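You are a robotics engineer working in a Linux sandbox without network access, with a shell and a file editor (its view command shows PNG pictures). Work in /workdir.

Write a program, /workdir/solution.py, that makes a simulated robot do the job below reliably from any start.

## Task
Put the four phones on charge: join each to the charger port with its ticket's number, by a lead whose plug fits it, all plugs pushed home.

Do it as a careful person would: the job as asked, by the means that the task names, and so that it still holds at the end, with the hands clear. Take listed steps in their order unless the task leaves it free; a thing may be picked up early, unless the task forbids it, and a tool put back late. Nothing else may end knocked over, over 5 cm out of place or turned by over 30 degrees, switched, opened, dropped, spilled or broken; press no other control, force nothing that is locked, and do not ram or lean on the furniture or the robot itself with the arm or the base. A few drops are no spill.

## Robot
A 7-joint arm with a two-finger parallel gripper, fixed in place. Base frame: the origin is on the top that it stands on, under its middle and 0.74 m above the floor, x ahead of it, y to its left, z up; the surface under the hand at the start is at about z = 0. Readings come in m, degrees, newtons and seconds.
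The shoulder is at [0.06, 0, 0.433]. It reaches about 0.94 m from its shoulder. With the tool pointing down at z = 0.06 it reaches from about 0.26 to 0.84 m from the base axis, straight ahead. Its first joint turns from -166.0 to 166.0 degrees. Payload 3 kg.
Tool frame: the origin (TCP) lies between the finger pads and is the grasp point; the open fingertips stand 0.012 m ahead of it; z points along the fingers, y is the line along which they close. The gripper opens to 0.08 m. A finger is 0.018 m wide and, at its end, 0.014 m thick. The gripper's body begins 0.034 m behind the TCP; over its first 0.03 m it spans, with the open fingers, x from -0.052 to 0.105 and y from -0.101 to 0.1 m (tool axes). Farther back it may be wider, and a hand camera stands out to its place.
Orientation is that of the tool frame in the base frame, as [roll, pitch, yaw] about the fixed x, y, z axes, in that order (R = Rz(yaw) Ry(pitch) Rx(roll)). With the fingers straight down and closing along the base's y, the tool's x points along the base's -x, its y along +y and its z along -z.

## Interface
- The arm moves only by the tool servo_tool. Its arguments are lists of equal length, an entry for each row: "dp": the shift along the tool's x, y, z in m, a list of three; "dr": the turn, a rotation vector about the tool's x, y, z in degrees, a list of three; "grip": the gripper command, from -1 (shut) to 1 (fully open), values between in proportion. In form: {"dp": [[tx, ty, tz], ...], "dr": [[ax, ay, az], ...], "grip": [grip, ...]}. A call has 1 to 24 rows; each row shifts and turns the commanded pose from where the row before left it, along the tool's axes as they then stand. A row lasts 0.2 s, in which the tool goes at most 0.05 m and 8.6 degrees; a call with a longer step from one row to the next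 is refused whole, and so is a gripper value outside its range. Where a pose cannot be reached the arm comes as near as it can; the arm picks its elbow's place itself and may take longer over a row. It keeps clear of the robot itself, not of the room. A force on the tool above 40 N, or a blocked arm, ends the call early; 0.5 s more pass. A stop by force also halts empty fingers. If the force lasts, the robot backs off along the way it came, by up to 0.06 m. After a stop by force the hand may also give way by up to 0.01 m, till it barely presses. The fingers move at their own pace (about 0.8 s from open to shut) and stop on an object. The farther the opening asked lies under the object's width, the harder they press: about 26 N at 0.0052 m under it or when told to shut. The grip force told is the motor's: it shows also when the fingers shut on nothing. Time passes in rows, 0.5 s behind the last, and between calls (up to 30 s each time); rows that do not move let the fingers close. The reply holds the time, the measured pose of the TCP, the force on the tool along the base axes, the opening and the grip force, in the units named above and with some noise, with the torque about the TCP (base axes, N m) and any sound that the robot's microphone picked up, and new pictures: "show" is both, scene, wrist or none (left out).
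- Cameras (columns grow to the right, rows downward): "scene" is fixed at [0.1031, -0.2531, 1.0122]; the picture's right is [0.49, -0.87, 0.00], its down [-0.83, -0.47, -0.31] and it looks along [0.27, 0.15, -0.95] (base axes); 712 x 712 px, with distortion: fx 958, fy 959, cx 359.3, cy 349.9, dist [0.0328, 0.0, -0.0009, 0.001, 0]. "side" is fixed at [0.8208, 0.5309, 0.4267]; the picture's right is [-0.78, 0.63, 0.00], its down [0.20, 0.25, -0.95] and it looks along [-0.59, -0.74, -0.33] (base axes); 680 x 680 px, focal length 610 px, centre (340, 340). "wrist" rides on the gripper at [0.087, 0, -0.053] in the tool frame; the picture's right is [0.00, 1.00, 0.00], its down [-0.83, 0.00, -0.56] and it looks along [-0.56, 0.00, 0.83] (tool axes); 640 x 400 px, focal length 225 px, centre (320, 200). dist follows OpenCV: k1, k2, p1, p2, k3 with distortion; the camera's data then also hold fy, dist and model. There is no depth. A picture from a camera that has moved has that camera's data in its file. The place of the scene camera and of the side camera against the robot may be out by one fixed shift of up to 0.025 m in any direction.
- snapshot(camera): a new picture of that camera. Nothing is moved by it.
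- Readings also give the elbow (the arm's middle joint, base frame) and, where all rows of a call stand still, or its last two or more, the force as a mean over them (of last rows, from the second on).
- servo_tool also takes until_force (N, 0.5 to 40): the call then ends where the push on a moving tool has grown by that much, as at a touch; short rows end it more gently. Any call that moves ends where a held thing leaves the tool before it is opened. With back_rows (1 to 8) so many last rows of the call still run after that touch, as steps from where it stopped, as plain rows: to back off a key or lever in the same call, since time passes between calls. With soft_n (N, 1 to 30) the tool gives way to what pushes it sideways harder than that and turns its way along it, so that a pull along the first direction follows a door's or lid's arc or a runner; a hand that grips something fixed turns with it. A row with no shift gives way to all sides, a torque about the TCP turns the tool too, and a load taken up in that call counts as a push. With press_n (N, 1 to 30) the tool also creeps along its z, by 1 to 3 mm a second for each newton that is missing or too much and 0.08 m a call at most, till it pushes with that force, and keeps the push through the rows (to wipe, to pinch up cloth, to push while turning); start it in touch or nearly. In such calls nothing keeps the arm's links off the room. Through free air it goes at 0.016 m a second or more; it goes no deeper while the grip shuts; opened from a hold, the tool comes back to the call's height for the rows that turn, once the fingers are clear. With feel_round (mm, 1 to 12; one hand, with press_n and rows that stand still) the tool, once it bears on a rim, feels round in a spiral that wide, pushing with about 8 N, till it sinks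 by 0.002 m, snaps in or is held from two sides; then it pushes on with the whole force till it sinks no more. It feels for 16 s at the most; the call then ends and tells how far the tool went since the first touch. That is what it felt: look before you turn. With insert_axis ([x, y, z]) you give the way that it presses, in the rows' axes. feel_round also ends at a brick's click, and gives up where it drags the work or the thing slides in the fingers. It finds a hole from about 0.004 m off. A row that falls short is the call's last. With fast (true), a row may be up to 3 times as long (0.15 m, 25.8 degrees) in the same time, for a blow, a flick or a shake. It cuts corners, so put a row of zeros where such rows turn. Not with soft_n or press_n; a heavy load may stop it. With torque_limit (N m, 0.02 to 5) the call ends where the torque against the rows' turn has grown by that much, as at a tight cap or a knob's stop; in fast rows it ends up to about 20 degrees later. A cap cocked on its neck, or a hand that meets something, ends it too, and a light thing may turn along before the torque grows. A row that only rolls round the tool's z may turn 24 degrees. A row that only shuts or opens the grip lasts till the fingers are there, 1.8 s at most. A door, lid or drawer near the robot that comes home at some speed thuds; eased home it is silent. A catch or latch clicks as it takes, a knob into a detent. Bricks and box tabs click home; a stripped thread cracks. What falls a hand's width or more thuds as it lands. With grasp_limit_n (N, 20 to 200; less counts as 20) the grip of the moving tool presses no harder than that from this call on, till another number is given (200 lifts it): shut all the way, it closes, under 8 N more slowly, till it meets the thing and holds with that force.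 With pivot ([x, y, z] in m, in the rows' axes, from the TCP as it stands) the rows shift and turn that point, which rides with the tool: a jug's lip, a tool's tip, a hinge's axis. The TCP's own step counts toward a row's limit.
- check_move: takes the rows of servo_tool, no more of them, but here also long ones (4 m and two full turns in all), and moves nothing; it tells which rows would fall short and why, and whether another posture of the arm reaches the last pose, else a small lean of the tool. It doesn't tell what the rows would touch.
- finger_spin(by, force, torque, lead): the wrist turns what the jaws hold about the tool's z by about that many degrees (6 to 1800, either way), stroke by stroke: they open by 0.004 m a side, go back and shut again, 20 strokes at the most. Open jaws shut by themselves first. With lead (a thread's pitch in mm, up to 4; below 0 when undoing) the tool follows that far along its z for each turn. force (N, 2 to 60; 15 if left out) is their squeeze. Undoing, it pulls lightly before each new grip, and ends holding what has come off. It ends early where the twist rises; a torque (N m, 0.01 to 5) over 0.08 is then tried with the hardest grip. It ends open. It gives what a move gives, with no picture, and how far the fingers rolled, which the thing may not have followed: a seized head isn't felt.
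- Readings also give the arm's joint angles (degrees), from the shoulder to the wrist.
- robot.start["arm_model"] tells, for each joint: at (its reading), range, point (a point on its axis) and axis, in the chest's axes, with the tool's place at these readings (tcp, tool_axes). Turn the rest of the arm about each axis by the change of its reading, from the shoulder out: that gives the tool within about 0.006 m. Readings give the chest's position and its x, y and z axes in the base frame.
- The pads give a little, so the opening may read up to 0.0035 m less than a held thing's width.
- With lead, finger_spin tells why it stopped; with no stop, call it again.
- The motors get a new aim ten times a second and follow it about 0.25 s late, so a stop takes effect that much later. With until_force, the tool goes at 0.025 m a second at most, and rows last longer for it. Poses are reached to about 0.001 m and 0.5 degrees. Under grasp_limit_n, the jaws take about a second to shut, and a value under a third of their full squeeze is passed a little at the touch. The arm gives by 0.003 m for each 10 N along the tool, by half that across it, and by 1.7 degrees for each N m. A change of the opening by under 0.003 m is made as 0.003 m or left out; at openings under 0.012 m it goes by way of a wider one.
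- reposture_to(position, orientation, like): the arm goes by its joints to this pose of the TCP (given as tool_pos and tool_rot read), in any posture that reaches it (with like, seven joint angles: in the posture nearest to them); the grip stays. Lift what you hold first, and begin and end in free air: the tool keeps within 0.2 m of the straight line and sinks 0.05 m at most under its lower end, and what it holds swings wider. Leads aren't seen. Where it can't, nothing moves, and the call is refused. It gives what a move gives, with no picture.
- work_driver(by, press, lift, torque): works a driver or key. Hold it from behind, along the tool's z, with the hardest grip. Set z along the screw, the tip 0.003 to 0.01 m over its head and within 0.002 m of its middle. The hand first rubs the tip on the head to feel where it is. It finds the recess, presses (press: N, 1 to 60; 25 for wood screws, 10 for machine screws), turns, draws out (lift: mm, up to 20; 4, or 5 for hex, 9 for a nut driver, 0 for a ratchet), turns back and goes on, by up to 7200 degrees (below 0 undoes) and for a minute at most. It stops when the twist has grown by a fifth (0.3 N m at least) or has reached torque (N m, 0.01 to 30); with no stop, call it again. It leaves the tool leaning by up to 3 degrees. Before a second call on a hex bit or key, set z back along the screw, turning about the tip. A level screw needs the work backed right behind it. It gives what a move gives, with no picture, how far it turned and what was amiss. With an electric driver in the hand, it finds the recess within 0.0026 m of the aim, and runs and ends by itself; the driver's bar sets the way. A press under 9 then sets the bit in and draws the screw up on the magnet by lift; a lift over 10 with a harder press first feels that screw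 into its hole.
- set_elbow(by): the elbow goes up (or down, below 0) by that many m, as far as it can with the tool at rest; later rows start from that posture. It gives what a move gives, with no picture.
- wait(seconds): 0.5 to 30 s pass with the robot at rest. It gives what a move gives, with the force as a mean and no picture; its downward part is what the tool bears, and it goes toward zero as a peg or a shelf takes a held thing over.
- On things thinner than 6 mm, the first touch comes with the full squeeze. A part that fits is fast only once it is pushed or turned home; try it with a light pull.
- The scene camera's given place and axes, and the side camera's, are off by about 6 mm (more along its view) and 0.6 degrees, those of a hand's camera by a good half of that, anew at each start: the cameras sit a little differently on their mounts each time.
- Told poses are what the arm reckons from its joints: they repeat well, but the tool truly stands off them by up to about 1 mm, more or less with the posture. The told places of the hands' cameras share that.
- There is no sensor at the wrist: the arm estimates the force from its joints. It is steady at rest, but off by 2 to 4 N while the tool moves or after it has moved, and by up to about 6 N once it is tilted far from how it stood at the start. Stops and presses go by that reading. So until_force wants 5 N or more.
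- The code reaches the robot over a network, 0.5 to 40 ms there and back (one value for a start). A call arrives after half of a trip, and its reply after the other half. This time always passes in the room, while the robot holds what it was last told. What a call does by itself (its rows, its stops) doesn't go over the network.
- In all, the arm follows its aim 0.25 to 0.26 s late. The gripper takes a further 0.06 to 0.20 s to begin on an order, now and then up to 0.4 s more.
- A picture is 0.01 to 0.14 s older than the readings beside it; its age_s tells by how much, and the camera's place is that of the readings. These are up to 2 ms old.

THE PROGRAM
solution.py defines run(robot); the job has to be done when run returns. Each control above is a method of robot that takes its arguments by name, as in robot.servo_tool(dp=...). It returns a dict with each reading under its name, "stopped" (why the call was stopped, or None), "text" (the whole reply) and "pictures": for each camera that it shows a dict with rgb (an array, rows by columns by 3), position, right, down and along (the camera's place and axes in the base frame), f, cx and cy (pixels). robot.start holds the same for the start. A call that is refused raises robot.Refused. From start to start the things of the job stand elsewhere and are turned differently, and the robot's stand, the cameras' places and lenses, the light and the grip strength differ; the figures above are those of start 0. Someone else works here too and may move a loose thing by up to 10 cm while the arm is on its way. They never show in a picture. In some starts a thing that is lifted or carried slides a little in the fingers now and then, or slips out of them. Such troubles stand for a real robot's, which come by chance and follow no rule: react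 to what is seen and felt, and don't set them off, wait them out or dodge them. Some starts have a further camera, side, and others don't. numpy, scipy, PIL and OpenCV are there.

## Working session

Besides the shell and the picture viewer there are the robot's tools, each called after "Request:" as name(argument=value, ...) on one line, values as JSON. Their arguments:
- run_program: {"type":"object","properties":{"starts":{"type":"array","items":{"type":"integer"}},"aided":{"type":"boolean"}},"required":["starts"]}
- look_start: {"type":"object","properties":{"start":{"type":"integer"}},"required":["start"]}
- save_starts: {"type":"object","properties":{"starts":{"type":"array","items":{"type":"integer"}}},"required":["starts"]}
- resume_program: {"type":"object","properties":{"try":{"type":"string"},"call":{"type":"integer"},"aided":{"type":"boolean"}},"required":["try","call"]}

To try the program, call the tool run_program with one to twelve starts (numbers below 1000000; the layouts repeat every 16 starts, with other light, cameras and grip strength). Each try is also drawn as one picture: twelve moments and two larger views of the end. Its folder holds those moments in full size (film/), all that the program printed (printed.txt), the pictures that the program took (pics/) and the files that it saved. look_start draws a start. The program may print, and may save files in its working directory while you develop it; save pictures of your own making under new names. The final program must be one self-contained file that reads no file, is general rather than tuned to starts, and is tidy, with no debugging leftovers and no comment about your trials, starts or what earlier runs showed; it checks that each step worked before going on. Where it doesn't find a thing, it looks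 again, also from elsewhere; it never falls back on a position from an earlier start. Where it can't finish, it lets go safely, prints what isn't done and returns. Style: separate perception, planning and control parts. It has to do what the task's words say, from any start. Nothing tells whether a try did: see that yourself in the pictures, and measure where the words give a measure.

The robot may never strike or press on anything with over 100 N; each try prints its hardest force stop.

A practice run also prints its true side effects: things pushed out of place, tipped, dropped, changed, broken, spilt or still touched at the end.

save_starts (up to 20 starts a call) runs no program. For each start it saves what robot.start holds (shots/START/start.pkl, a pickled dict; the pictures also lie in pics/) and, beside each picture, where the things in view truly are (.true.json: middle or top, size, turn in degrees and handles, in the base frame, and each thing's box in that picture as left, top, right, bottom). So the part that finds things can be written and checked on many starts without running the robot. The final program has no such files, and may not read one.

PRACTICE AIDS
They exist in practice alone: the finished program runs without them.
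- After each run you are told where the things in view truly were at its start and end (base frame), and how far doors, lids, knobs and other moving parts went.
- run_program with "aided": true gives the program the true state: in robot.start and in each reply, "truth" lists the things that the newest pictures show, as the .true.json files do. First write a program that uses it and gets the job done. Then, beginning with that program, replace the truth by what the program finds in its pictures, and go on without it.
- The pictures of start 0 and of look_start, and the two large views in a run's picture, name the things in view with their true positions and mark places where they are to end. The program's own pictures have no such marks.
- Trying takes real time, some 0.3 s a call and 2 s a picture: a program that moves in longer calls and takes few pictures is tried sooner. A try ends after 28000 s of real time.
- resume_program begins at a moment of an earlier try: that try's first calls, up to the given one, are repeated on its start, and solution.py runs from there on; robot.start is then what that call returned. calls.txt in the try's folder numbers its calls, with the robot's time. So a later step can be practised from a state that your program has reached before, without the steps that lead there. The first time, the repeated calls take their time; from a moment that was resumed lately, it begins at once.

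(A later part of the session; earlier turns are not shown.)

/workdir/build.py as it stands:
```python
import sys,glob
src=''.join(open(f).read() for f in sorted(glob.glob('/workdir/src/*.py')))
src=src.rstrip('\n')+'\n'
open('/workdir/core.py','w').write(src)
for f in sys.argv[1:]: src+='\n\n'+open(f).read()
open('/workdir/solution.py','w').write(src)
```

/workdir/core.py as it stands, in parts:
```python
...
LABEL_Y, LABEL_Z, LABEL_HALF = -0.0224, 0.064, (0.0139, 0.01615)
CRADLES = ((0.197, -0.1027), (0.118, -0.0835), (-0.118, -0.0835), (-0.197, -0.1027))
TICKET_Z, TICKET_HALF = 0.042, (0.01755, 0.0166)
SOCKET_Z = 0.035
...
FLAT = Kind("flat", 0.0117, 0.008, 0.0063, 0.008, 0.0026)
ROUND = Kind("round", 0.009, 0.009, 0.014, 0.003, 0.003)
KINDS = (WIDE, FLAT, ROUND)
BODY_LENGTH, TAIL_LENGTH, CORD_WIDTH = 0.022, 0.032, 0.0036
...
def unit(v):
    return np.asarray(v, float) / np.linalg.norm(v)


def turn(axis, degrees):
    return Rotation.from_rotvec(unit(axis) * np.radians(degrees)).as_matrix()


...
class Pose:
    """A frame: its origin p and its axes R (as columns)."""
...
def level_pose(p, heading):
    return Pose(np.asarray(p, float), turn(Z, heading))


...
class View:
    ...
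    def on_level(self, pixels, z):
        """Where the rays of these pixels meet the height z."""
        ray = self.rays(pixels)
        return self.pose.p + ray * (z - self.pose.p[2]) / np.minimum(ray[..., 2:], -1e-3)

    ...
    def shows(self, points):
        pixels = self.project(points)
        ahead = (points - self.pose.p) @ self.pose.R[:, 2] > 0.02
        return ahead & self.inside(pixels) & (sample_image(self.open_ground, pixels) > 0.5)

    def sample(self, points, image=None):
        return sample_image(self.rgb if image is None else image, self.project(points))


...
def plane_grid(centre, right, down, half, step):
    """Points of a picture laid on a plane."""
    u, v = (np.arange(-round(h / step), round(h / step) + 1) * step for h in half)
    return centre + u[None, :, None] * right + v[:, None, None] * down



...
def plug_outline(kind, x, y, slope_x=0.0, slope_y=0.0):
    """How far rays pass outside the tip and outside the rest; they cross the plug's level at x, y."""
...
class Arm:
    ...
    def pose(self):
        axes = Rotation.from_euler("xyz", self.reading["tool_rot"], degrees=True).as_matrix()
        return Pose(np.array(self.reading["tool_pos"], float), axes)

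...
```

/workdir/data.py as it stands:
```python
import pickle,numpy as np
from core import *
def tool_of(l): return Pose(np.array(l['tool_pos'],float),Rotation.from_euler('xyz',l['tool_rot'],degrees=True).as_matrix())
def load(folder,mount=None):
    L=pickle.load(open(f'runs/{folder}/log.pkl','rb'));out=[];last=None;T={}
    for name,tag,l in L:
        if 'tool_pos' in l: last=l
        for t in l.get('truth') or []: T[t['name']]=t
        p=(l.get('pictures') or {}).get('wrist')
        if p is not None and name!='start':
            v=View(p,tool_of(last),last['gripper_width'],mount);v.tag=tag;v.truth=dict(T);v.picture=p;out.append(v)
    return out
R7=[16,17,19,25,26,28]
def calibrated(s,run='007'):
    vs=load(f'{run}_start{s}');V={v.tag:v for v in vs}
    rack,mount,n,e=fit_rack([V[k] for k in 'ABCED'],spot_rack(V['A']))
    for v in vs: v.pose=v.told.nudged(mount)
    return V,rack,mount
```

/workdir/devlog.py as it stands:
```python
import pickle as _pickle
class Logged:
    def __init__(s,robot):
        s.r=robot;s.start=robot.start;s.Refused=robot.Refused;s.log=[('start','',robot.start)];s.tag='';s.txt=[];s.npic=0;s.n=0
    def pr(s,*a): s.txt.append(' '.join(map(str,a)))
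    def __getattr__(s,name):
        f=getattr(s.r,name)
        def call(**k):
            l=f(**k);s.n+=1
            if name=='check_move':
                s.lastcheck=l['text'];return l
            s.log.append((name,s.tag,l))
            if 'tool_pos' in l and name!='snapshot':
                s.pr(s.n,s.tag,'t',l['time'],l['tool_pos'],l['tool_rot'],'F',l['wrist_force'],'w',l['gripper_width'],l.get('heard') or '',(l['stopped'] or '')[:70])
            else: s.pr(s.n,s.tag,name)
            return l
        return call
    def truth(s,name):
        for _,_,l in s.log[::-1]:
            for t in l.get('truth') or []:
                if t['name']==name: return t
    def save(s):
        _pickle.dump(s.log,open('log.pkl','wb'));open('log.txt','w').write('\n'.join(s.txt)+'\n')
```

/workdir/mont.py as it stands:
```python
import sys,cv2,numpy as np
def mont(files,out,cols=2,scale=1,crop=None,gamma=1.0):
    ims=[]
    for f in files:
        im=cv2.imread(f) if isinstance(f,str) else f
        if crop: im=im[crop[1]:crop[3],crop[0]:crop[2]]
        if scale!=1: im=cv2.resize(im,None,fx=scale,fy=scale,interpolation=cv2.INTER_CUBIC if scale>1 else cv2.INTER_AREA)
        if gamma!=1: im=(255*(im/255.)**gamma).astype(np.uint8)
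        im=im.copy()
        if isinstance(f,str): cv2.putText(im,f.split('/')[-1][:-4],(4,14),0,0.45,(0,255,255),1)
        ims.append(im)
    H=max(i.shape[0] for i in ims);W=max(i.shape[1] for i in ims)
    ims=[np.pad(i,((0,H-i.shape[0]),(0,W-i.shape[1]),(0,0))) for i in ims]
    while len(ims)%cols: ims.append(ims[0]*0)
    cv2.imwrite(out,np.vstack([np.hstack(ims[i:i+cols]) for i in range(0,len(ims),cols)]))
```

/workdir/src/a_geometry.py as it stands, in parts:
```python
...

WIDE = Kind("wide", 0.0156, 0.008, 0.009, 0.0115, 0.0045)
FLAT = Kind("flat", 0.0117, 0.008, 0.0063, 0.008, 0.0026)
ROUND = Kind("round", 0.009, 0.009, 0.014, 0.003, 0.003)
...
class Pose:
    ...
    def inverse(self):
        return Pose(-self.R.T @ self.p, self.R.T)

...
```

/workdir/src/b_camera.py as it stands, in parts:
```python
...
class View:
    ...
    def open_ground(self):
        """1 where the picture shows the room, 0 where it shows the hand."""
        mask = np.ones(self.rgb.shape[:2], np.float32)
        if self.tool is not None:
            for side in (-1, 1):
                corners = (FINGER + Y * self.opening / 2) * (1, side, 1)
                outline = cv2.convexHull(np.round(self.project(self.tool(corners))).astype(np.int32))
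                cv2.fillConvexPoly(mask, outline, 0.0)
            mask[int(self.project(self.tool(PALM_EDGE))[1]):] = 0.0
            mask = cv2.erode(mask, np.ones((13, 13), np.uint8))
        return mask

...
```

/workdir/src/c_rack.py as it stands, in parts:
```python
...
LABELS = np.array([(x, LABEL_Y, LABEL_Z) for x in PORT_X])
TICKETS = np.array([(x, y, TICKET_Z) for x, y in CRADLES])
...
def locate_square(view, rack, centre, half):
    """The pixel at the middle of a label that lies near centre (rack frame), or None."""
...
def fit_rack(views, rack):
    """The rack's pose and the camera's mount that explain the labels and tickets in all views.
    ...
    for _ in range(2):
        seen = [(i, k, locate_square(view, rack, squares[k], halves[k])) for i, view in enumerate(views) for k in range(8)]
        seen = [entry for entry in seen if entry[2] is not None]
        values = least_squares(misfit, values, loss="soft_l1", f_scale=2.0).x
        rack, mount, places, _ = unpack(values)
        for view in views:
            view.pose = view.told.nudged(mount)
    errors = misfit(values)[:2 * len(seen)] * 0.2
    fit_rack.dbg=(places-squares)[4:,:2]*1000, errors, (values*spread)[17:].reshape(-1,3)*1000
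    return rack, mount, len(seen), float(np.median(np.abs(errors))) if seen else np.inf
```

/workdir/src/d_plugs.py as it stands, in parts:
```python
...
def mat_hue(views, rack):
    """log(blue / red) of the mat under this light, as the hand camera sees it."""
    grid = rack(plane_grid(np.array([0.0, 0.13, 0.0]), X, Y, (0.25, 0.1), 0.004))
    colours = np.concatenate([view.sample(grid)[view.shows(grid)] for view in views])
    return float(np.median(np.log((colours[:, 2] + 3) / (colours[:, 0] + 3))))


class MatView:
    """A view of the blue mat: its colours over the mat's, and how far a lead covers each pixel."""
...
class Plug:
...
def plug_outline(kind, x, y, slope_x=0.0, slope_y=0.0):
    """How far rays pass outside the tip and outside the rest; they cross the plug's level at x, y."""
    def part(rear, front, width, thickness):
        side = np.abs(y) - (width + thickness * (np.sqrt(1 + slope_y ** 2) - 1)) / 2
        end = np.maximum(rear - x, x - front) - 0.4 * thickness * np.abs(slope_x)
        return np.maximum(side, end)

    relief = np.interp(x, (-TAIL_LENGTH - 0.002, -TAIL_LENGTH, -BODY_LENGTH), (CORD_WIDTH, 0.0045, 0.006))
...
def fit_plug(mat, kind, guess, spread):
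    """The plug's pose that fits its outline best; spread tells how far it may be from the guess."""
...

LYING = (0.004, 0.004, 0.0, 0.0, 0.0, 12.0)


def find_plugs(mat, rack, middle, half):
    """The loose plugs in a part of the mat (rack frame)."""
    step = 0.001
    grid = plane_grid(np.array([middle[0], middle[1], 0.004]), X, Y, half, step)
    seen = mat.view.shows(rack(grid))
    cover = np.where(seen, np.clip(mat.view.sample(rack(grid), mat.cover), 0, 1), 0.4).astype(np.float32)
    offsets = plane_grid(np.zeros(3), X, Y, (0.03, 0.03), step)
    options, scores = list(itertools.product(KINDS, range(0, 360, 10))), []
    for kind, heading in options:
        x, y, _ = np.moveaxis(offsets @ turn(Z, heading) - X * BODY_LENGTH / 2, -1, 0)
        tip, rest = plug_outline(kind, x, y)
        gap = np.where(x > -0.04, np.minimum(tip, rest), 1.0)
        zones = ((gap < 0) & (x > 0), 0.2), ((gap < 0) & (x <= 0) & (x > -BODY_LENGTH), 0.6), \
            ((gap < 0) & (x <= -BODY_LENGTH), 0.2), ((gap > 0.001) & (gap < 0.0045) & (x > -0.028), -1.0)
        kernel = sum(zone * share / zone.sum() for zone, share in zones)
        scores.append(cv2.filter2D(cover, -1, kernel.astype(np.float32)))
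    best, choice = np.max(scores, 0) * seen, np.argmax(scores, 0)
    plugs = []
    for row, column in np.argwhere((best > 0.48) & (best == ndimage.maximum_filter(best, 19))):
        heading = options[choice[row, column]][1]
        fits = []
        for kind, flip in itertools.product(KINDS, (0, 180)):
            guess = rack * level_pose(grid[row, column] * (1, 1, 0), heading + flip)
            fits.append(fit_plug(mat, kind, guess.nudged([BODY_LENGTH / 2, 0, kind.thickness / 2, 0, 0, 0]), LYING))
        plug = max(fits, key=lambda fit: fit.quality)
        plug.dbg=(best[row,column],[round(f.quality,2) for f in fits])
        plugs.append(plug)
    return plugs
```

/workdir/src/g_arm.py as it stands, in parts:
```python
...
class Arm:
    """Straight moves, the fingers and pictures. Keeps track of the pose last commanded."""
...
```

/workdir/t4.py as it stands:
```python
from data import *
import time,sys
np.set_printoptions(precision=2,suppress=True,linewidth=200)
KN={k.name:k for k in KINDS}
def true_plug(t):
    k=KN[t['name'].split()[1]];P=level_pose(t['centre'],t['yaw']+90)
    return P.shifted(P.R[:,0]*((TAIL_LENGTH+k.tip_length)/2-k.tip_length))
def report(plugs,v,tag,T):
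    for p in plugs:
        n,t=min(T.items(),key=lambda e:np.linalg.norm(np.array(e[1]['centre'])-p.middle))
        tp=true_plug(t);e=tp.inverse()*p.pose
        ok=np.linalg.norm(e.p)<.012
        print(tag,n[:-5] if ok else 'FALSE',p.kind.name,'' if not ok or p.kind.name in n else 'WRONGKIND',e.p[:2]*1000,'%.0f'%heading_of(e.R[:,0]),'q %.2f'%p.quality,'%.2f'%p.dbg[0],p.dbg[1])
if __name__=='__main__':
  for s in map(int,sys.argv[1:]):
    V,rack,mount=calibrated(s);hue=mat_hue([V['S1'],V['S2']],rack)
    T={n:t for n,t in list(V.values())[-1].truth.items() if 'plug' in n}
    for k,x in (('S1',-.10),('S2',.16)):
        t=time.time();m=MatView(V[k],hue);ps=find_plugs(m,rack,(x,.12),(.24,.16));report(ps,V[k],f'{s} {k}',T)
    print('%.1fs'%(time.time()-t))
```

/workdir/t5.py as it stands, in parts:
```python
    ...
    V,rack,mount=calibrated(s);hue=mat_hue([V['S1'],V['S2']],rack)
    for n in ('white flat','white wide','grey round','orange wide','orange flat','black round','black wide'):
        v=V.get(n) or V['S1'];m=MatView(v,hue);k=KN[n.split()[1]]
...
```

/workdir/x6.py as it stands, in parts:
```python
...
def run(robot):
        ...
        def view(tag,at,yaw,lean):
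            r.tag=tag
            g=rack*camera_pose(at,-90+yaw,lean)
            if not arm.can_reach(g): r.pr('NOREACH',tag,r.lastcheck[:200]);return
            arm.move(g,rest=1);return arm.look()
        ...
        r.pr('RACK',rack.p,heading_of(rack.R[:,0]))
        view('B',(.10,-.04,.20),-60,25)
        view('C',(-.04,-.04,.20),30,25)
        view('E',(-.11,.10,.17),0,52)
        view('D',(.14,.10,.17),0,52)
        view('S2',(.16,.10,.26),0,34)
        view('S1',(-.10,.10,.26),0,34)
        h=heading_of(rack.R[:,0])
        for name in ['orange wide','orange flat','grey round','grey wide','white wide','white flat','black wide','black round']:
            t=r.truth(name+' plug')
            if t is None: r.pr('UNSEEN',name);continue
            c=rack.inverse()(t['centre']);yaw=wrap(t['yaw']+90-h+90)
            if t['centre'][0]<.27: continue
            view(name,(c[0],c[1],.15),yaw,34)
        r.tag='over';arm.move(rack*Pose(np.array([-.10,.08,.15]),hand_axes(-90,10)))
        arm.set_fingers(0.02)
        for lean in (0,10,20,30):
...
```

View /workdir/dbg/a.png

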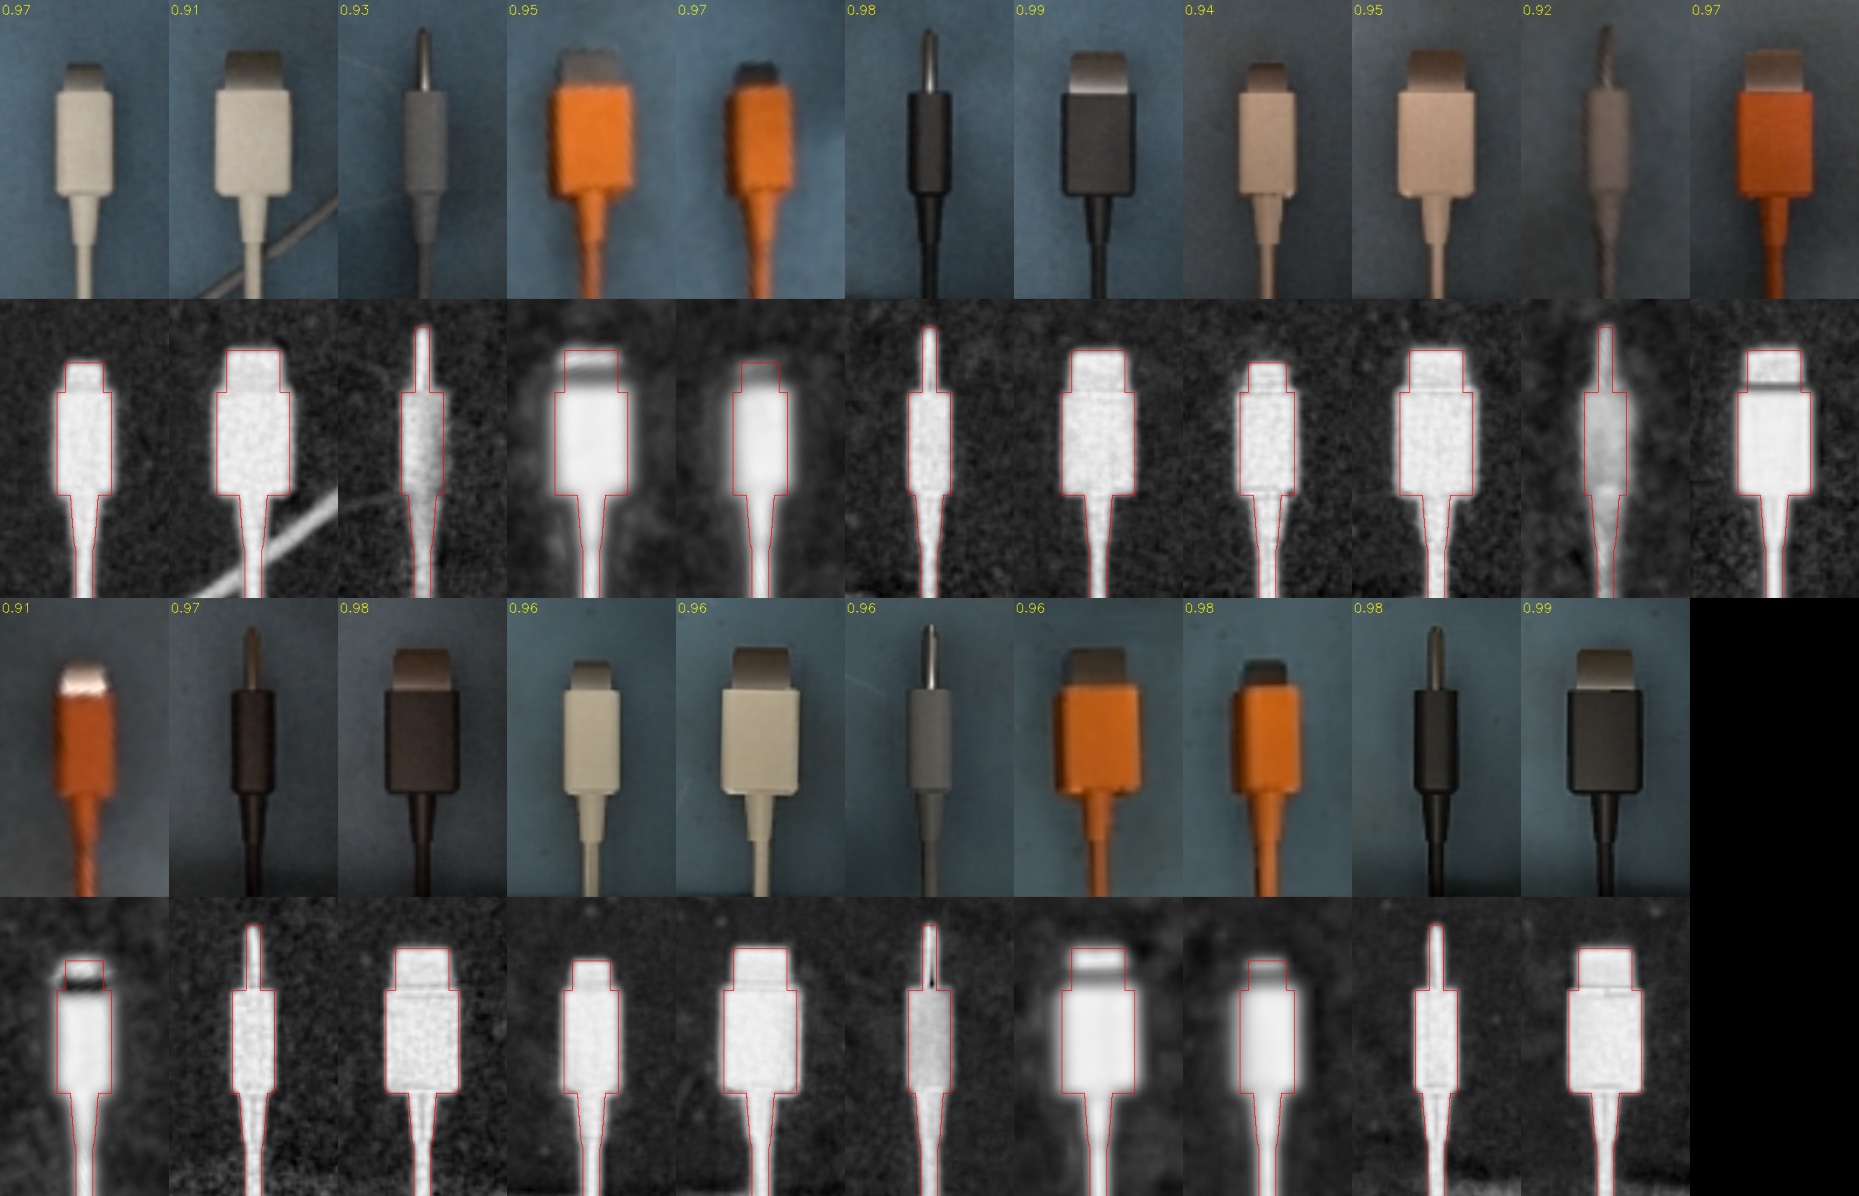

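```bash
cd /workdir && python3 - <<'E'
s=open('src/d_plugs.py').read()
s=s.replace('''    def part(rear, front, width, thickness):
        side = np.abs(y) - (width + thickness * (np.sqrt(1 + slope_y ** 2) - 1)) / 2
''','''    def part(rear, front, width, thickness):
        rounded = np.where(width > thickness, 0.4 * thickness, thickness)
        seen = width + rounded * (np.sqrt(1 + slope_y ** 2) - 1) + (thickness - rounded) * np.abs(slope_y)
        side = np.abs(y) - seen / 2
''')
s=s.replace('''        plugs.append(plug)
    return plugs
''','''        plugs.append(plug)
    return distinct([plug for plug in plugs if plug.quality > 0.7])


def distinct(plugs):
    """Of several sightings at one place, the best."""
    kept = []
    for plug in sorted(plugs, key=lambda plug: -plug.quality):
        if all(np.linalg.norm(plug.middle - other.middle) > 0.009 for other in kept):
            kept.append(plug)
    return kept
''').replace('best > 0.48','best > 0.42')
open('src/d_plugs.py','w').write(s)
s=open('src/a_geometry.py').read()
s=s.replace('0.0156, 0.008, 0.009, 0.0115','0.016, 0.008, 0.009, 0.012').replace('0.0117, 0.008, 0.0063, 0.008,','0.012, 0.008, 0.0065, 0.0083,')
open('src/a_geometry.py','w').write(s)
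E
python3 build.py; cat > t6.py <<'E'
from t4 import *
for s in map(int,sys.argv[1:]):
    V,rack,mount=calibrated(s);hue=mat_hue([V['S1'],V['S2']],rack)
    T={n:t for n,t in list(V.values())[-1].truth.items() if 'plug' in n}
    for k,v in V.items():
        if k in 'ABCDE': continue
        c=rack.inverse()(v.pose.p);half=(.24,.16) if k[0]=='S' else (.09,.07)
        m=MatView(v,hue);ps=find_plugs(m,rack,c[:2]+(0,.02*(k[0]=='S')),half);o=f'{s} {k[:8]:8s}';fo=[]
        for p in ps:
            n,t=min(T.items(),key=lambda e:np.linalg.norm(np.array(e[1]['centre'])-p.middle))
            e=true_plug(t).inverse()*p.pose;ok=np.linalg.norm(e.p)<.007
            q=sorted(p.dbg[1]);fo.append(n if ok else '')
            nm=n[:2]+n.split()[1][0].upper() if ok else 'FALSE'+p.kind.name[0]
            if k[0]=='S' or not ok or p.kind.name not in n or p.quality<.9: o+=f' {nm}{"" if not ok or p.kind.name in n else "WRONG"}:{p.quality*100:.0f}/{q[-2]*100:.0f}({p.dbg[0]*100:.0f})'
        for n,t in T.items():
            tp=true_plug(t);cc=rack.inverse()(tp.p)
            if n not in fo and v.shows(tp(np.array([[.01,0,0],[-.03,0,0]]))).all() and (np.abs(cc[:2]-c[:2])<np.array(half)-.02).all(): o+=' MISS '+n
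        if len(o)>12: print(o)
E
python3 t6.py 16 17 19 25 26 28
```

```text
16 S2       blW:98/90(76) grW:98/88(63) blR:97/92(70) whW:96/83(68) whF:95/91(69) grR:94/86(57) FALSEr:84/84(58)
16 S1       orW:98/95(54) grW:97/89(67) orF:96/91(68) whF:95/86(66) whW:94/91(55) grR:93/90(54) FALSEr:78/77(46) FALSEf:78/77(57) FALSEr:78/76(53)
16 grey rou FALSEr:72/71(49)
16 white wi grW:88/71(69)
16 white fl FALSEr:75/73(46)
16 black ro FALSEw:76/66(45)
17 S2       blW:98/89(74) whF:97/89(68) blR:96/92(70) grW:95/90(66) whW:86/77(63)
17 S1       grW:98/91(64) whF:96/88(70) blW:96/96(56) orWWRONG:95/85(51) orF:95/93(64) grR:93/88(49) whW:91/82(72) FALSEr:81/80(55) FALSEr:80/80(53) FALSEr:78/78(51) FALSEr:78/77(47) FALSEr:73/72(55)
17 grey rou FALSEr:75/74(43)
17 grey wid whW:86/72(65)
17 black wi FALSEr:75/72(49)
17 black ro FALSEr:77/75(53)
19 S2       blW:98/92(74) blR:97/92(69) whW:95/85(64) whF:94/89(68) FALSEr:83/78(49) FALSEr:82/79(53) FALSEr:80/77(43) FALSEr:78/77(49) FALSEr:77/74(46) FALSEr:74/73(44)
19 S1       orW:98/92(52) grW:96/86(58) whW:95/83(66) whF:95/88(69) grR:92/88(50) orF:91/85(64) FALSEr:81/81(50) FALSEr:80/80(55) FALSEr:79/79(46) FALSEr:79/78(52)
19 orange w FALSEr:76/76(50) FALSEr:70/68(47)
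19 grey wid FALSEr:74/73(44)
19 white wi FALSEr:80/80(59)
19 white fl FALSEr:78/78(58)
25 S2       blW:98/92(79) blR:97/92(76) whF:96/88(73) whW:95/85(65) grW:95/86(61) grR:94/90(52) FALSEr:79/78(55) FALSEr:74/67(54)
25 S1       orW:98/95(53) orF:97/95(54) grW:96/87(56) whF:95/87(72) whW:94/85(69) grR:93/90(63) FALSEr:92/90(60) FALSEr:80/80(44) FALSEr:79/78(52) FALSEr:78/78(54) FALSEr:78/77(44)
25 grey wid FALSEr:96/91(45)
25 white fl FALSEr:81/80(59)
26 S2       whF:95/91(70) blR:94/89(63) blW:94/85(73) whW:94/83(67) FALSEr:82/82(51) FALSEr:78/77(47) FALSEr:77/72(53) FALSEf:75/71(43) FALSEr:73/72(44) FALSEr:72/71(52)
26 S1       grW:97/86(61) whF:96/89(59) whW:94/86(64) grR:94/90(59) orF:90/88(67) FALSEr:81/80(42) orW:77/66(63) FALSEr:74/73(53)
26 orange w orW:83/68(73) FALSEr:71/70(42)
26 orange f orW:81/70(69) FALSEr:77/76(49)
26 white wi FALSEr:85/81(54)
26 white fl FALSEr:85/78(54)
26 black wi FALSEr:75/72(52)
26 black ro FALSEf:84/78(50)
28 S2       whW:97/88(69) grW:97/94(51) blW:97/89(76) whF:97/88(69) blR:97/90(70) FALSEr:79/77(50)
28 S1       orW:98/94(49) grW:97/88(64) whW:97/91(71) whF:96/89(69) orF:95/91(66) grR:91/87(54) FALSEr:83/82(52) FALSEr:79/78(50) FALSEr:78/77(50) FALSEr:77/76(50) FALSEr:72/69(49)
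28 grey rou FALSEw:70/69(45)
28 grey wid FALSEf:74/71(54)
28 white fl FALSEr:75/66(45)
```

```bash
cd /workdir && cat > t7.py <<'E'
from t4 import *
from mont import mont
ims=[]
def patch(v,m,p,txt=''):
    g=plane_grid(np.array([-.012,0,0]),-Y,-X,(.022,.036),.0003)
    a=v.sample(p.pose(g))[...,::-1].astype(np.uint8)
    c=np.repeat((np.clip(v.sample(p.pose(g),m.cover)*.8+.15,0,1)*255).astype(np.uint8)[...,None],3,2)
    c[~v.shows(p.pose(g)),0]=255
    d=np.minimum(*plug_outline(p.kind,g[...,0],g[...,1]));c[np.abs(d)<.00016]=(0,0,255)
    cv2.putText(a,'%.2f '%p.quality+txt,(2,14),0,.45,(0,255,255),1)
    return np.vstack([a,c])
if __name__=='__main__':
  for s,ks in ((17,['S1']),(25,['S1','grey wide']),(26,['S1','white wide','black round'])):
    V,rack,mount=calibrated(s);hue=mat_hue([V['S1'],V['S2']],rack)
    T={n:t for n,t in list(V.values())[-1].truth.items() if 'plug' in n}
    for k in ks:
        v=V[k];c=rack.inverse()(v.pose.p);half=(.24,.16) if k[0]=='S' else (.09,.07)
        m=MatView(v,hue)
        for p in find_plugs(m,rack,c[:2]+(0,.02*(k[0]=='S')),half):
            n,t=min(T.items(),key=lambda e:np.linalg.norm(np.array(e[1]['centre'])-p.middle))
            e=true_plug(t).inverse()*p.pose;ok=np.linalg.norm(e.p)<.007
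            if (not ok and p.quality>.8) or (ok and (p.kind.name not in n or p.quality<.85)): ims.append(patch(v,m,p,f'{s} {k[:4]}'))
  mont(ims,'dbg/a.png',cols=len(ims))
E
python3 t7.py
```

```text
(no output)
```

View /workdir/dbg/a.png

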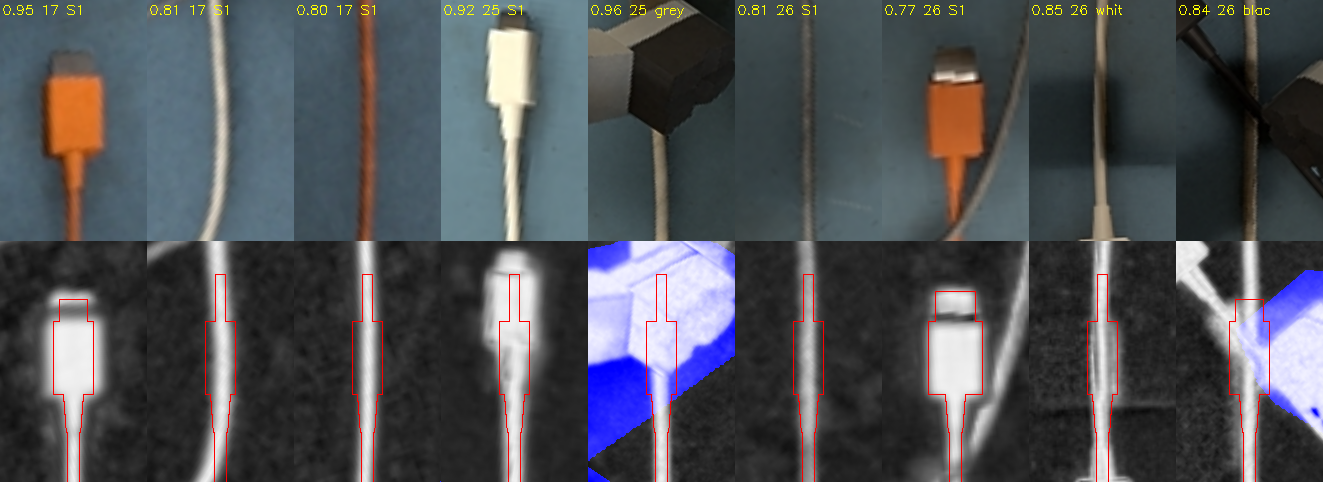

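```bash
cd /workdir && python3 - <<'E'
s=open('src/d_plugs.py').read()
a=s.index('LYING = ');b=s.index('def distinct')
s=s[:a]+'''LYING = (0.004, 0.004, 0.0, 0.0, 0.0, 12.0)


def plug_templates(step):
    """For each kind and heading, weights that answer to a plug whose body lies in their middle."""
    offsets = plane_grid(np.zeros(3), X, Y, (0.03, 0.03), step)
    for kind, heading in itertools.product(KINDS, range(0, 360, 10)):
        x, y, _ = np.moveaxis(offsets @ turn(Z, heading) - X * BODY_LENGTH / 2, -1, 0)
        gap = np.where(x > -0.04, np.minimum(*plug_outline(kind, x, y)), 1.0)
        zones = (((gap < 0) & (x > 0), 0.15), ((gap < 0) & (x <= -BODY_LENGTH), 0.1),
                 ((gap < 0) & (x <= 0) & (x > -BODY_LENGTH) & (np.abs(y) > 0.002), 0.75),
                 ((gap > 0.002) & (gap < 0.006) & (x > -0.028), -1.0))
        yield heading, sum(zone * share / zone.sum() for zone, share in zones).astype(np.float32)


def is_whole(mat, plug):
    """Whether all of the plug is in sight and its body is as broad as it should be."""
    corners = plug.pose([(x, y, 0) for x in (-TAIL_LENGTH, plug.kind.tip_length) for y in (-0.004, 0.004)])
    along = np.linspace(-0.019, -0.003, 5)
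    flanks = plug.pose([[(x, side * (plug.kind.width / 2 - 0.0011), 0) for x in along] for side in (-1, 1)])
    filled = mat.view.sample(flanks, mat.cover)
    return mat.view.shows(corners).all() and filled.mean(1).min() > 0.52 and filled.mean(0).min() > 0.45


def find_plugs(mat, rack, middle, half):
    """The loose plugs in a part of the mat (rack frame)."""
    grid = plane_grid(np.array([middle[0], middle[1], 0.004]), X, Y, half, 0.001)
    seen = mat.view.shows(rack(grid))
    cover = np.where(seen, np.clip(mat.view.sample(rack(grid), mat.cover), 0, 1), 0.3).astype(np.float32)
    best, headings = np.zeros_like(cover), np.zeros_like(cover)
    for heading, template in plug_templates(0.001):
        score = cv2.filter2D(cover, -1, template) * seen
        headings[score > best] = heading
        best = np.maximum(best, score)
    plugs = []
    for row, column in np.argwhere((best > 0.4) & (best == ndimage.maximum_filter(best, 15))):
        middle = rack * level_pose(grid[row, column], headings[row, column])
        for kinds, flips in (((FLAT,), (0,)), (KINDS, (0, 180)), (KINDS, (0,))):
            fits = [fit_plug(mat, kind, middle * level_pose(np.zeros(3), flip) * level_pose(X * BODY_LENGTH / 2, 0),
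                             LYING) for kind in kinds for flip in flips]
            plug = max(fits, key=lambda fit: fit.quality)
            middle = Pose(plug.middle, plug.pose.R)
        plug.dbg=(best[row,column],[round(f.quality,2) for f in fits])
        if plug.quality > 0.7 and is_whole(mat, plug):
            plugs.append(plug)
    return distinct(plugs)


'''+s[b:]
open('src/d_plugs.py','w').write(s)
E
python3 build.py; time python3 t6.py 16 17 19 25 26 28
```

```text
16 S2       blW:98/90(80) grW:98/88(73) blR:97/84(76) whW:96/83(79) whF:95/92(75) grR:93/85(66)
16 S1       grW:97/89(74) orW:96/88(80) orF:96/91(74) whF:95/87(68) whW:94/85(75) grR:93/84(63)
16 grey rou FALSEr:72/68(54)
16 white wi grW:89/72(77)
17 S2       blW:98/89(77) whF:97/89(77) blR:96/81(72) grW:95/90(42) whW:84/75(73)
17 S1       grW:98/91(70) whF:97/88(76) orF:95/93(70) blW:95/93(57) orW:95/90(74) grR:93/86(52) whW:91/82(81)
17 grey wid whW:85/71(74)
19 S2       blW:98/92(80) blR:97/83(76) whW:95/85(77) whF:94/89(74)
19 S1       orW:96/83(77) whF:95/89(73) whW:95/83(78) grR:92/86(56) orF:91/85(71) MISS grey wide plug
25 S2       blW:98/92(83) blR:97/83(82) whF:96/88(80) whW:95/85(42) grW:95/86(70) grR:92/85(54)
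25 S1       grW:96/87(63) orW:96/91(42) orF:96/92(75) whF:95/87(78) whW:94/85(76) grR:93/90(67)
26 S2       whF:95/92(76) blR:94/84(75) blW:94/85(79) whW:94/83(77)
26 S1       grW:97/86(64) whF:96/89(63) grR:94/85(64) whW:94/86(75) orF:90/87(70) orW:77/66(66)
26 orange w orW:82/67(77)
26 orange f orW:79/67(76)
26 white fl FALSEr:80/64(54)
28 S2       whW:97/88(79) blW:97/89(81) whF:97/88(76) blR:97/86(71) grW:97/90(42)
28 S1       grW:97/88(68) whW:97/91(82) orW:96/87(78) whF:96/89(77) orF:95/91(71) grR:91/84(57)
28 grey wid FALSEf:72/70(58)
real	2m40.683s
user	3m50.002s
sys	0m0.174s
```

```bash
cd /workdir
python3 - <<'E'
import pickle,numpy as np
from mont import mont
import cv2
ims=[]
for f in ('004_start4','005_start11','006_start11'):
    L=pickle.load(open(f'runs/{f}/log.pkl','rb'))
    for tag,l in L:
        p=(l.get('pictures') or {}).get('wrist')
        if p is not None and 'gripper_width' in l and l['gripper_width']<.017 and tag.split()[0] in('lift','standoff','pull','carry','waited'):
            im=p['rgb'][190:340,245:395,::-1].copy();im=cv2.resize(im,None,fx=2,fy=2,interpolation=cv2.INTER_CUBIC)
            im=(255*(im/255.)**.6).astype(np.uint8)
            cv2.putText(im,f"{f[:3]} {tag} z{l['tool_pos'][2]:.3f}",(2,14),0,.5,(0,255,255),1);ims.append(im)
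print(len(ims));mont(ims[:18],'dbg/a.png',cols=6)
E
```

```text
18
```

View /workdir/dbg/a.png

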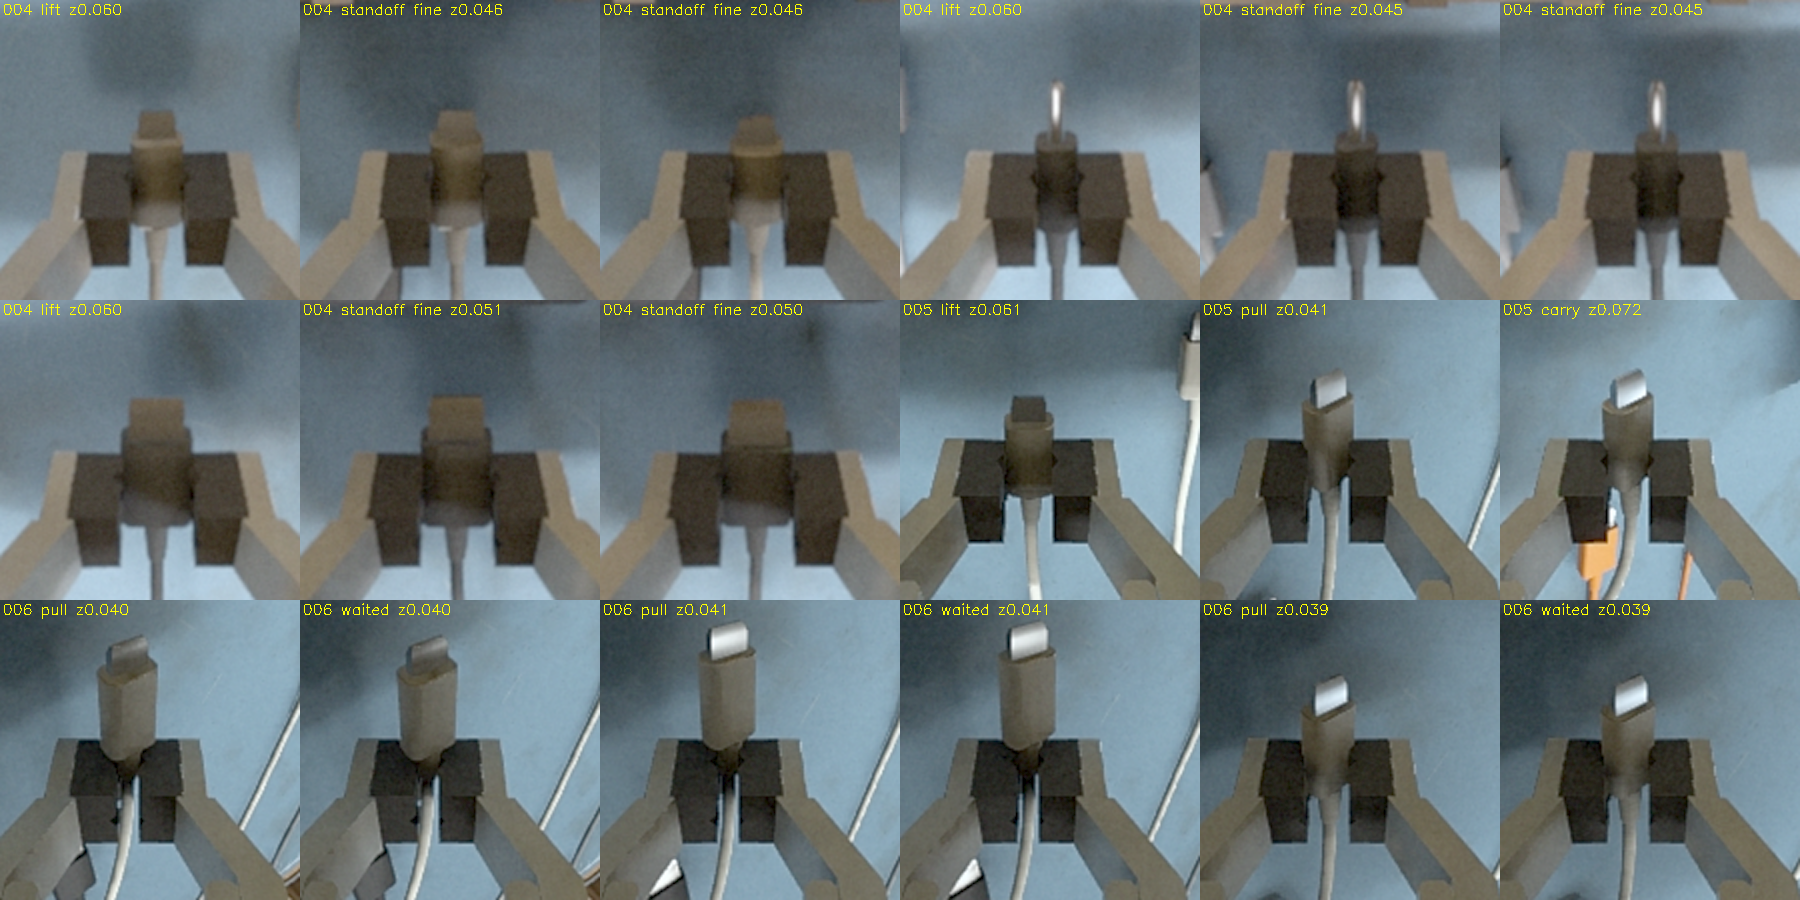

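```bash
cd /workdir && sed -i 's/np.ones((13, 13), np.uint8))/np.ones((7, 7), np.uint8))/' src/b_camera.py && python3 build.py && cat > t8.py <<'E'
from t4 import *
D={}
for s in R7:
    V,rack,mount=calibrated(s);hue=mat_hue([V['S1'],V['S2']],rack)
    T={n:t for n,t in list(V.values())[-1].truth.items() if 'plug' in n}
    for k,v in V.items():
        if k in 'ABCDE': continue
        m=MatView(v,hue)
        for n,t in T.items():
            tp=true_plug(t)
            if not v.shows(tp(np.array([[.01,0,0],[-.03,0,0]]))).all(): continue
            p=fit_plug(m,KN[n.split()[1]],tp,LYING)
            if p.quality>.75 and is_whole(m,p):
                L=np.log(p.tint);ob=np.linalg.norm((p.middle-v.pose.p)[:2])/v.pose.p[2]
                D.setdefault((n.split()[0],'far' if ob>.6 else 'near'),[]).append((L[1],L[2]-L[0],L[2]-L[1]))
for k,a in sorted(D.items()):
    a=np.array(a);print(k,len(a),'lum',np.percentile(a[:,0],[0,5,50,95,100]),'B/R',np.percentile(a[:,1],[0,5,50,95,100]),'B/G',np.percentile(a[:,2],[0,5,50,95,100]))
E
python3 t8.py
```

```text
('black', 'far') 19 lum [-1.04 -1.03 -0.99 -0.82 -0.75] B/R [-0.46 -0.45 -0.41 -0.38 -0.37] B/G [-0.17 -0.16 -0.14 -0.12 -0.1 ]
('black', 'near') 38 lum [-0.98 -0.92 -0.58 -0.34 -0.32] B/R [-0.48 -0.46 -0.41 -0.37 -0.35] B/G [-0.18 -0.17 -0.15 -0.13 -0.12]
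('grey', 'far') 21 lum [0.04 0.08 0.17 0.21 0.26] B/R [-0.38 -0.38 -0.35 -0.32 -0.32] B/G [-0.14 -0.13 -0.12 -0.11 -0.11]
('grey', 'near') 34 lum [0.04 0.13 0.25 0.33 0.34] B/R [-0.38 -0.38 -0.34 -0.32 -0.31] B/G [-0.14 -0.13 -0.12 -0.11 -0.1 ]
('orange', 'far') 16 lum [-0.02 -0.01  0.06  0.13  0.15] B/R [-2.44 -2.4  -2.13 -1.86 -1.76] B/G [-1.51 -1.48 -1.23 -1.02 -0.95]
('orange', 'near') 18 lum [0.01 0.03 0.13 0.19 0.21] B/R [-2.46 -2.22 -1.82 -1.66 -1.58] B/G [-1.54 -1.33 -0.96 -0.83 -0.78]
('white', 'far') 30 lum [0.64 0.64 0.68 0.75 0.76] B/R [-0.54 -0.53 -0.5  -0.46 -0.44] B/G [-0.24 -0.23 -0.22 -0.2  -0.2 ]
('white', 'near') 47 lum [0.53 0.64 0.71 0.81 0.89] B/R [-0.56 -0.53 -0.49 -0.46 -0.45] B/G [-0.24 -0.23 -0.21 -0.2  -0.2 ]
```

```bash
cd /workdir && python3 - <<'E'
s=open('src/c_rack.py').read()
s=s.replace('''    fit_rack.dbg=(places-squares)[4:,:2]*1000, errors, (values*spread)[17:].reshape(-1,3)*1000
''','')
s=s.rstrip('\n')+'''


def read_square(views, rack, centre, half):
    """The digit on a label, cut to its own box, and the label's hue; None if no view shows it."""
    readings = []
    for view in views:
        pixel = locate_square(view, rack, centre, half)
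        if pixel is None:
            continue
        patch = view.sample(plane_grid(view.on_level(pixel, centre[2]), *rack.R.T[:2], np.subtract(half, 0.002), 0.0005))
        paper = np.percentile(patch.reshape(-1, 3), 75, axis=0)
        ink = np.clip(1 - patch.sum(2) / paper.sum(), 0, 1)
        rows, columns = np.nonzero(ink > 0.6 * ink.max())
        digit = cv2.resize(ink[rows.min():rows.max() + 1, columns.min():columns.max() + 1], (16, 24))
        readings.append(np.concatenate([unit((digit - digit.mean()).ravel()), unit(paper)]))
    return np.median(readings, 0) if readings else None


def match_tickets(views, rack):
    """For each cradle, the port whose label shows the ticket's number; None if that isn't certain."""
    labels = [read_square(views, rack, centre, LABEL_HALF) for centre in LABELS]
    tickets = [read_square(views, rack, centre, TICKET_HALF) for centre in TICKETS]
    if any(label is None for label in labels) or sum(ticket is None for ticket in tickets) > 1:
        return None
    unlike = np.array([[0.0 if ticket is None else np.sum((ticket - label) ** 2) for label in labels]
                       for ticket in tickets])
    cradles, ports = linear_sum_assignment(unlike)
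    return list(ports) if np.all(unlike[cradles, ports] <= unlike.min(1)) else None


def read_socket(view, rack, x):
    """The kind of a phone's socket near x and its true x (rack frame), or None if it isn't made out."""
    step = 0.0001
    grid = rack(plane_grid(np.array([x, 0.0, SOCKET_Z + 0.0004]), X, Z, (0.013, 0.0018), step))
    if not view.shows(grid).all():
        return None
    patch = np.log(view.sample(grid) + 10)
    across = grid.shape[1] // 2
    found = []
    for kind, half in ((FLAT, 54), (ROUND, 29)):
        for middle in range(across - 35, across + 36):
            away = np.abs(np.arange(grid.shape[1]) - middle)
            face = patch[:, (away > half + 8) & (away < half + 24)]
            colour = face.mean((0, 1))
            contrast = (np.linalg.norm(patch[:, away < half] - colour, axis=2).mean()
                        - np.linalg.norm(face - colour, axis=2).mean())
            window = patch[:, away < half + 16]
            lopsided = np.linalg.norm(window - window[:, ::-1], axis=2).mean()
            found.append((contrast - lopsided, kind, x + (middle - across) * step))
    score, kind, x = max(found, key=lambda entry: entry[0])
    read_socket.dbg=[round(float(max(f[0] for f in found if f[1] is k)),2) for k in (FLAT,ROUND)]
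    return (kind, x) if score > 0.1 else None


'''
open('src/c_rack.py','w').write(s)
E
python3 build.py; cat > t9.py <<'E'
from t4 import *
for s in R7:
    V,rack,mount=calibrated(s)
    vs=[V[k] for k in 'ABCDE']
    lab=[read_square(vs,rack,c,LABEL_HALF) for c in LABELS];tk=[read_square(vs,rack,c,TICKET_HALF) for c in TICKETS]
    U=np.array([[np.sum((t-l)**2) for l in lab] for t in tk]);U.sort(1)
    o=f'{s} {np.array(match_tickets(vs,rack))} best {U[:,0].max():.2f} second {U[:,1].min():.2f}'
    for (x,_),k in zip(CRADLES,'DDEE'):
        r=read_socket(V[k],rack,x);o+=f' | {r and r[0].name} {r and (r[1]-x)*1000:.1f} {read_socket.dbg}'
    print(o)
E
python3 t9.py
```

```text
16 None best 1.41 second 1.20 | flat 0.2 [0.75, 0.33] | round 0.2 [0.34, 0.63] | round 0.1 [0.51, 0.85] | flat 0.1 [1.43, 0.34]
17 [2 0 3 1] best 0.06 second 1.14 | flat 0.3 [0.72, 0.33] | round 0.2 [0.39, 0.67] | round 0.2 [0.44, 0.77] | flat 0.2 [1.49, 0.23]
19 [2 0 3 1] best 0.03 second 1.16 | flat 0.3 [0.65, 0.26] | round 0.2 [0.42, 0.67] | round 0.0 [0.46, 0.75] | flat 0.0 [1.47, 0.24]
25 [2 0 3 1] best 0.03 second 1.16 | flat 0.4 [0.63, 0.09] | round 0.2 [0.42, 0.76] | round 0.2 [0.5, 0.87] | flat 0.4 [1.64, -0.18]
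26 [2 0 3 1] best 0.05 second 1.16 | flat 0.1 [0.6, 0.24] | round 0.1 [0.41, 0.72] | round 0.1 [0.54, 0.94] | flat 0.0 [1.82, 0.23]
28 [2 0 3 1] best 0.03 second 1.24 | flat 0.4 [0.74, 0.13] | round 0.0 [0.4, 0.71] | round 0.2 [0.51, 0.95] | flat 0.3 [1.72, 0.29]
```

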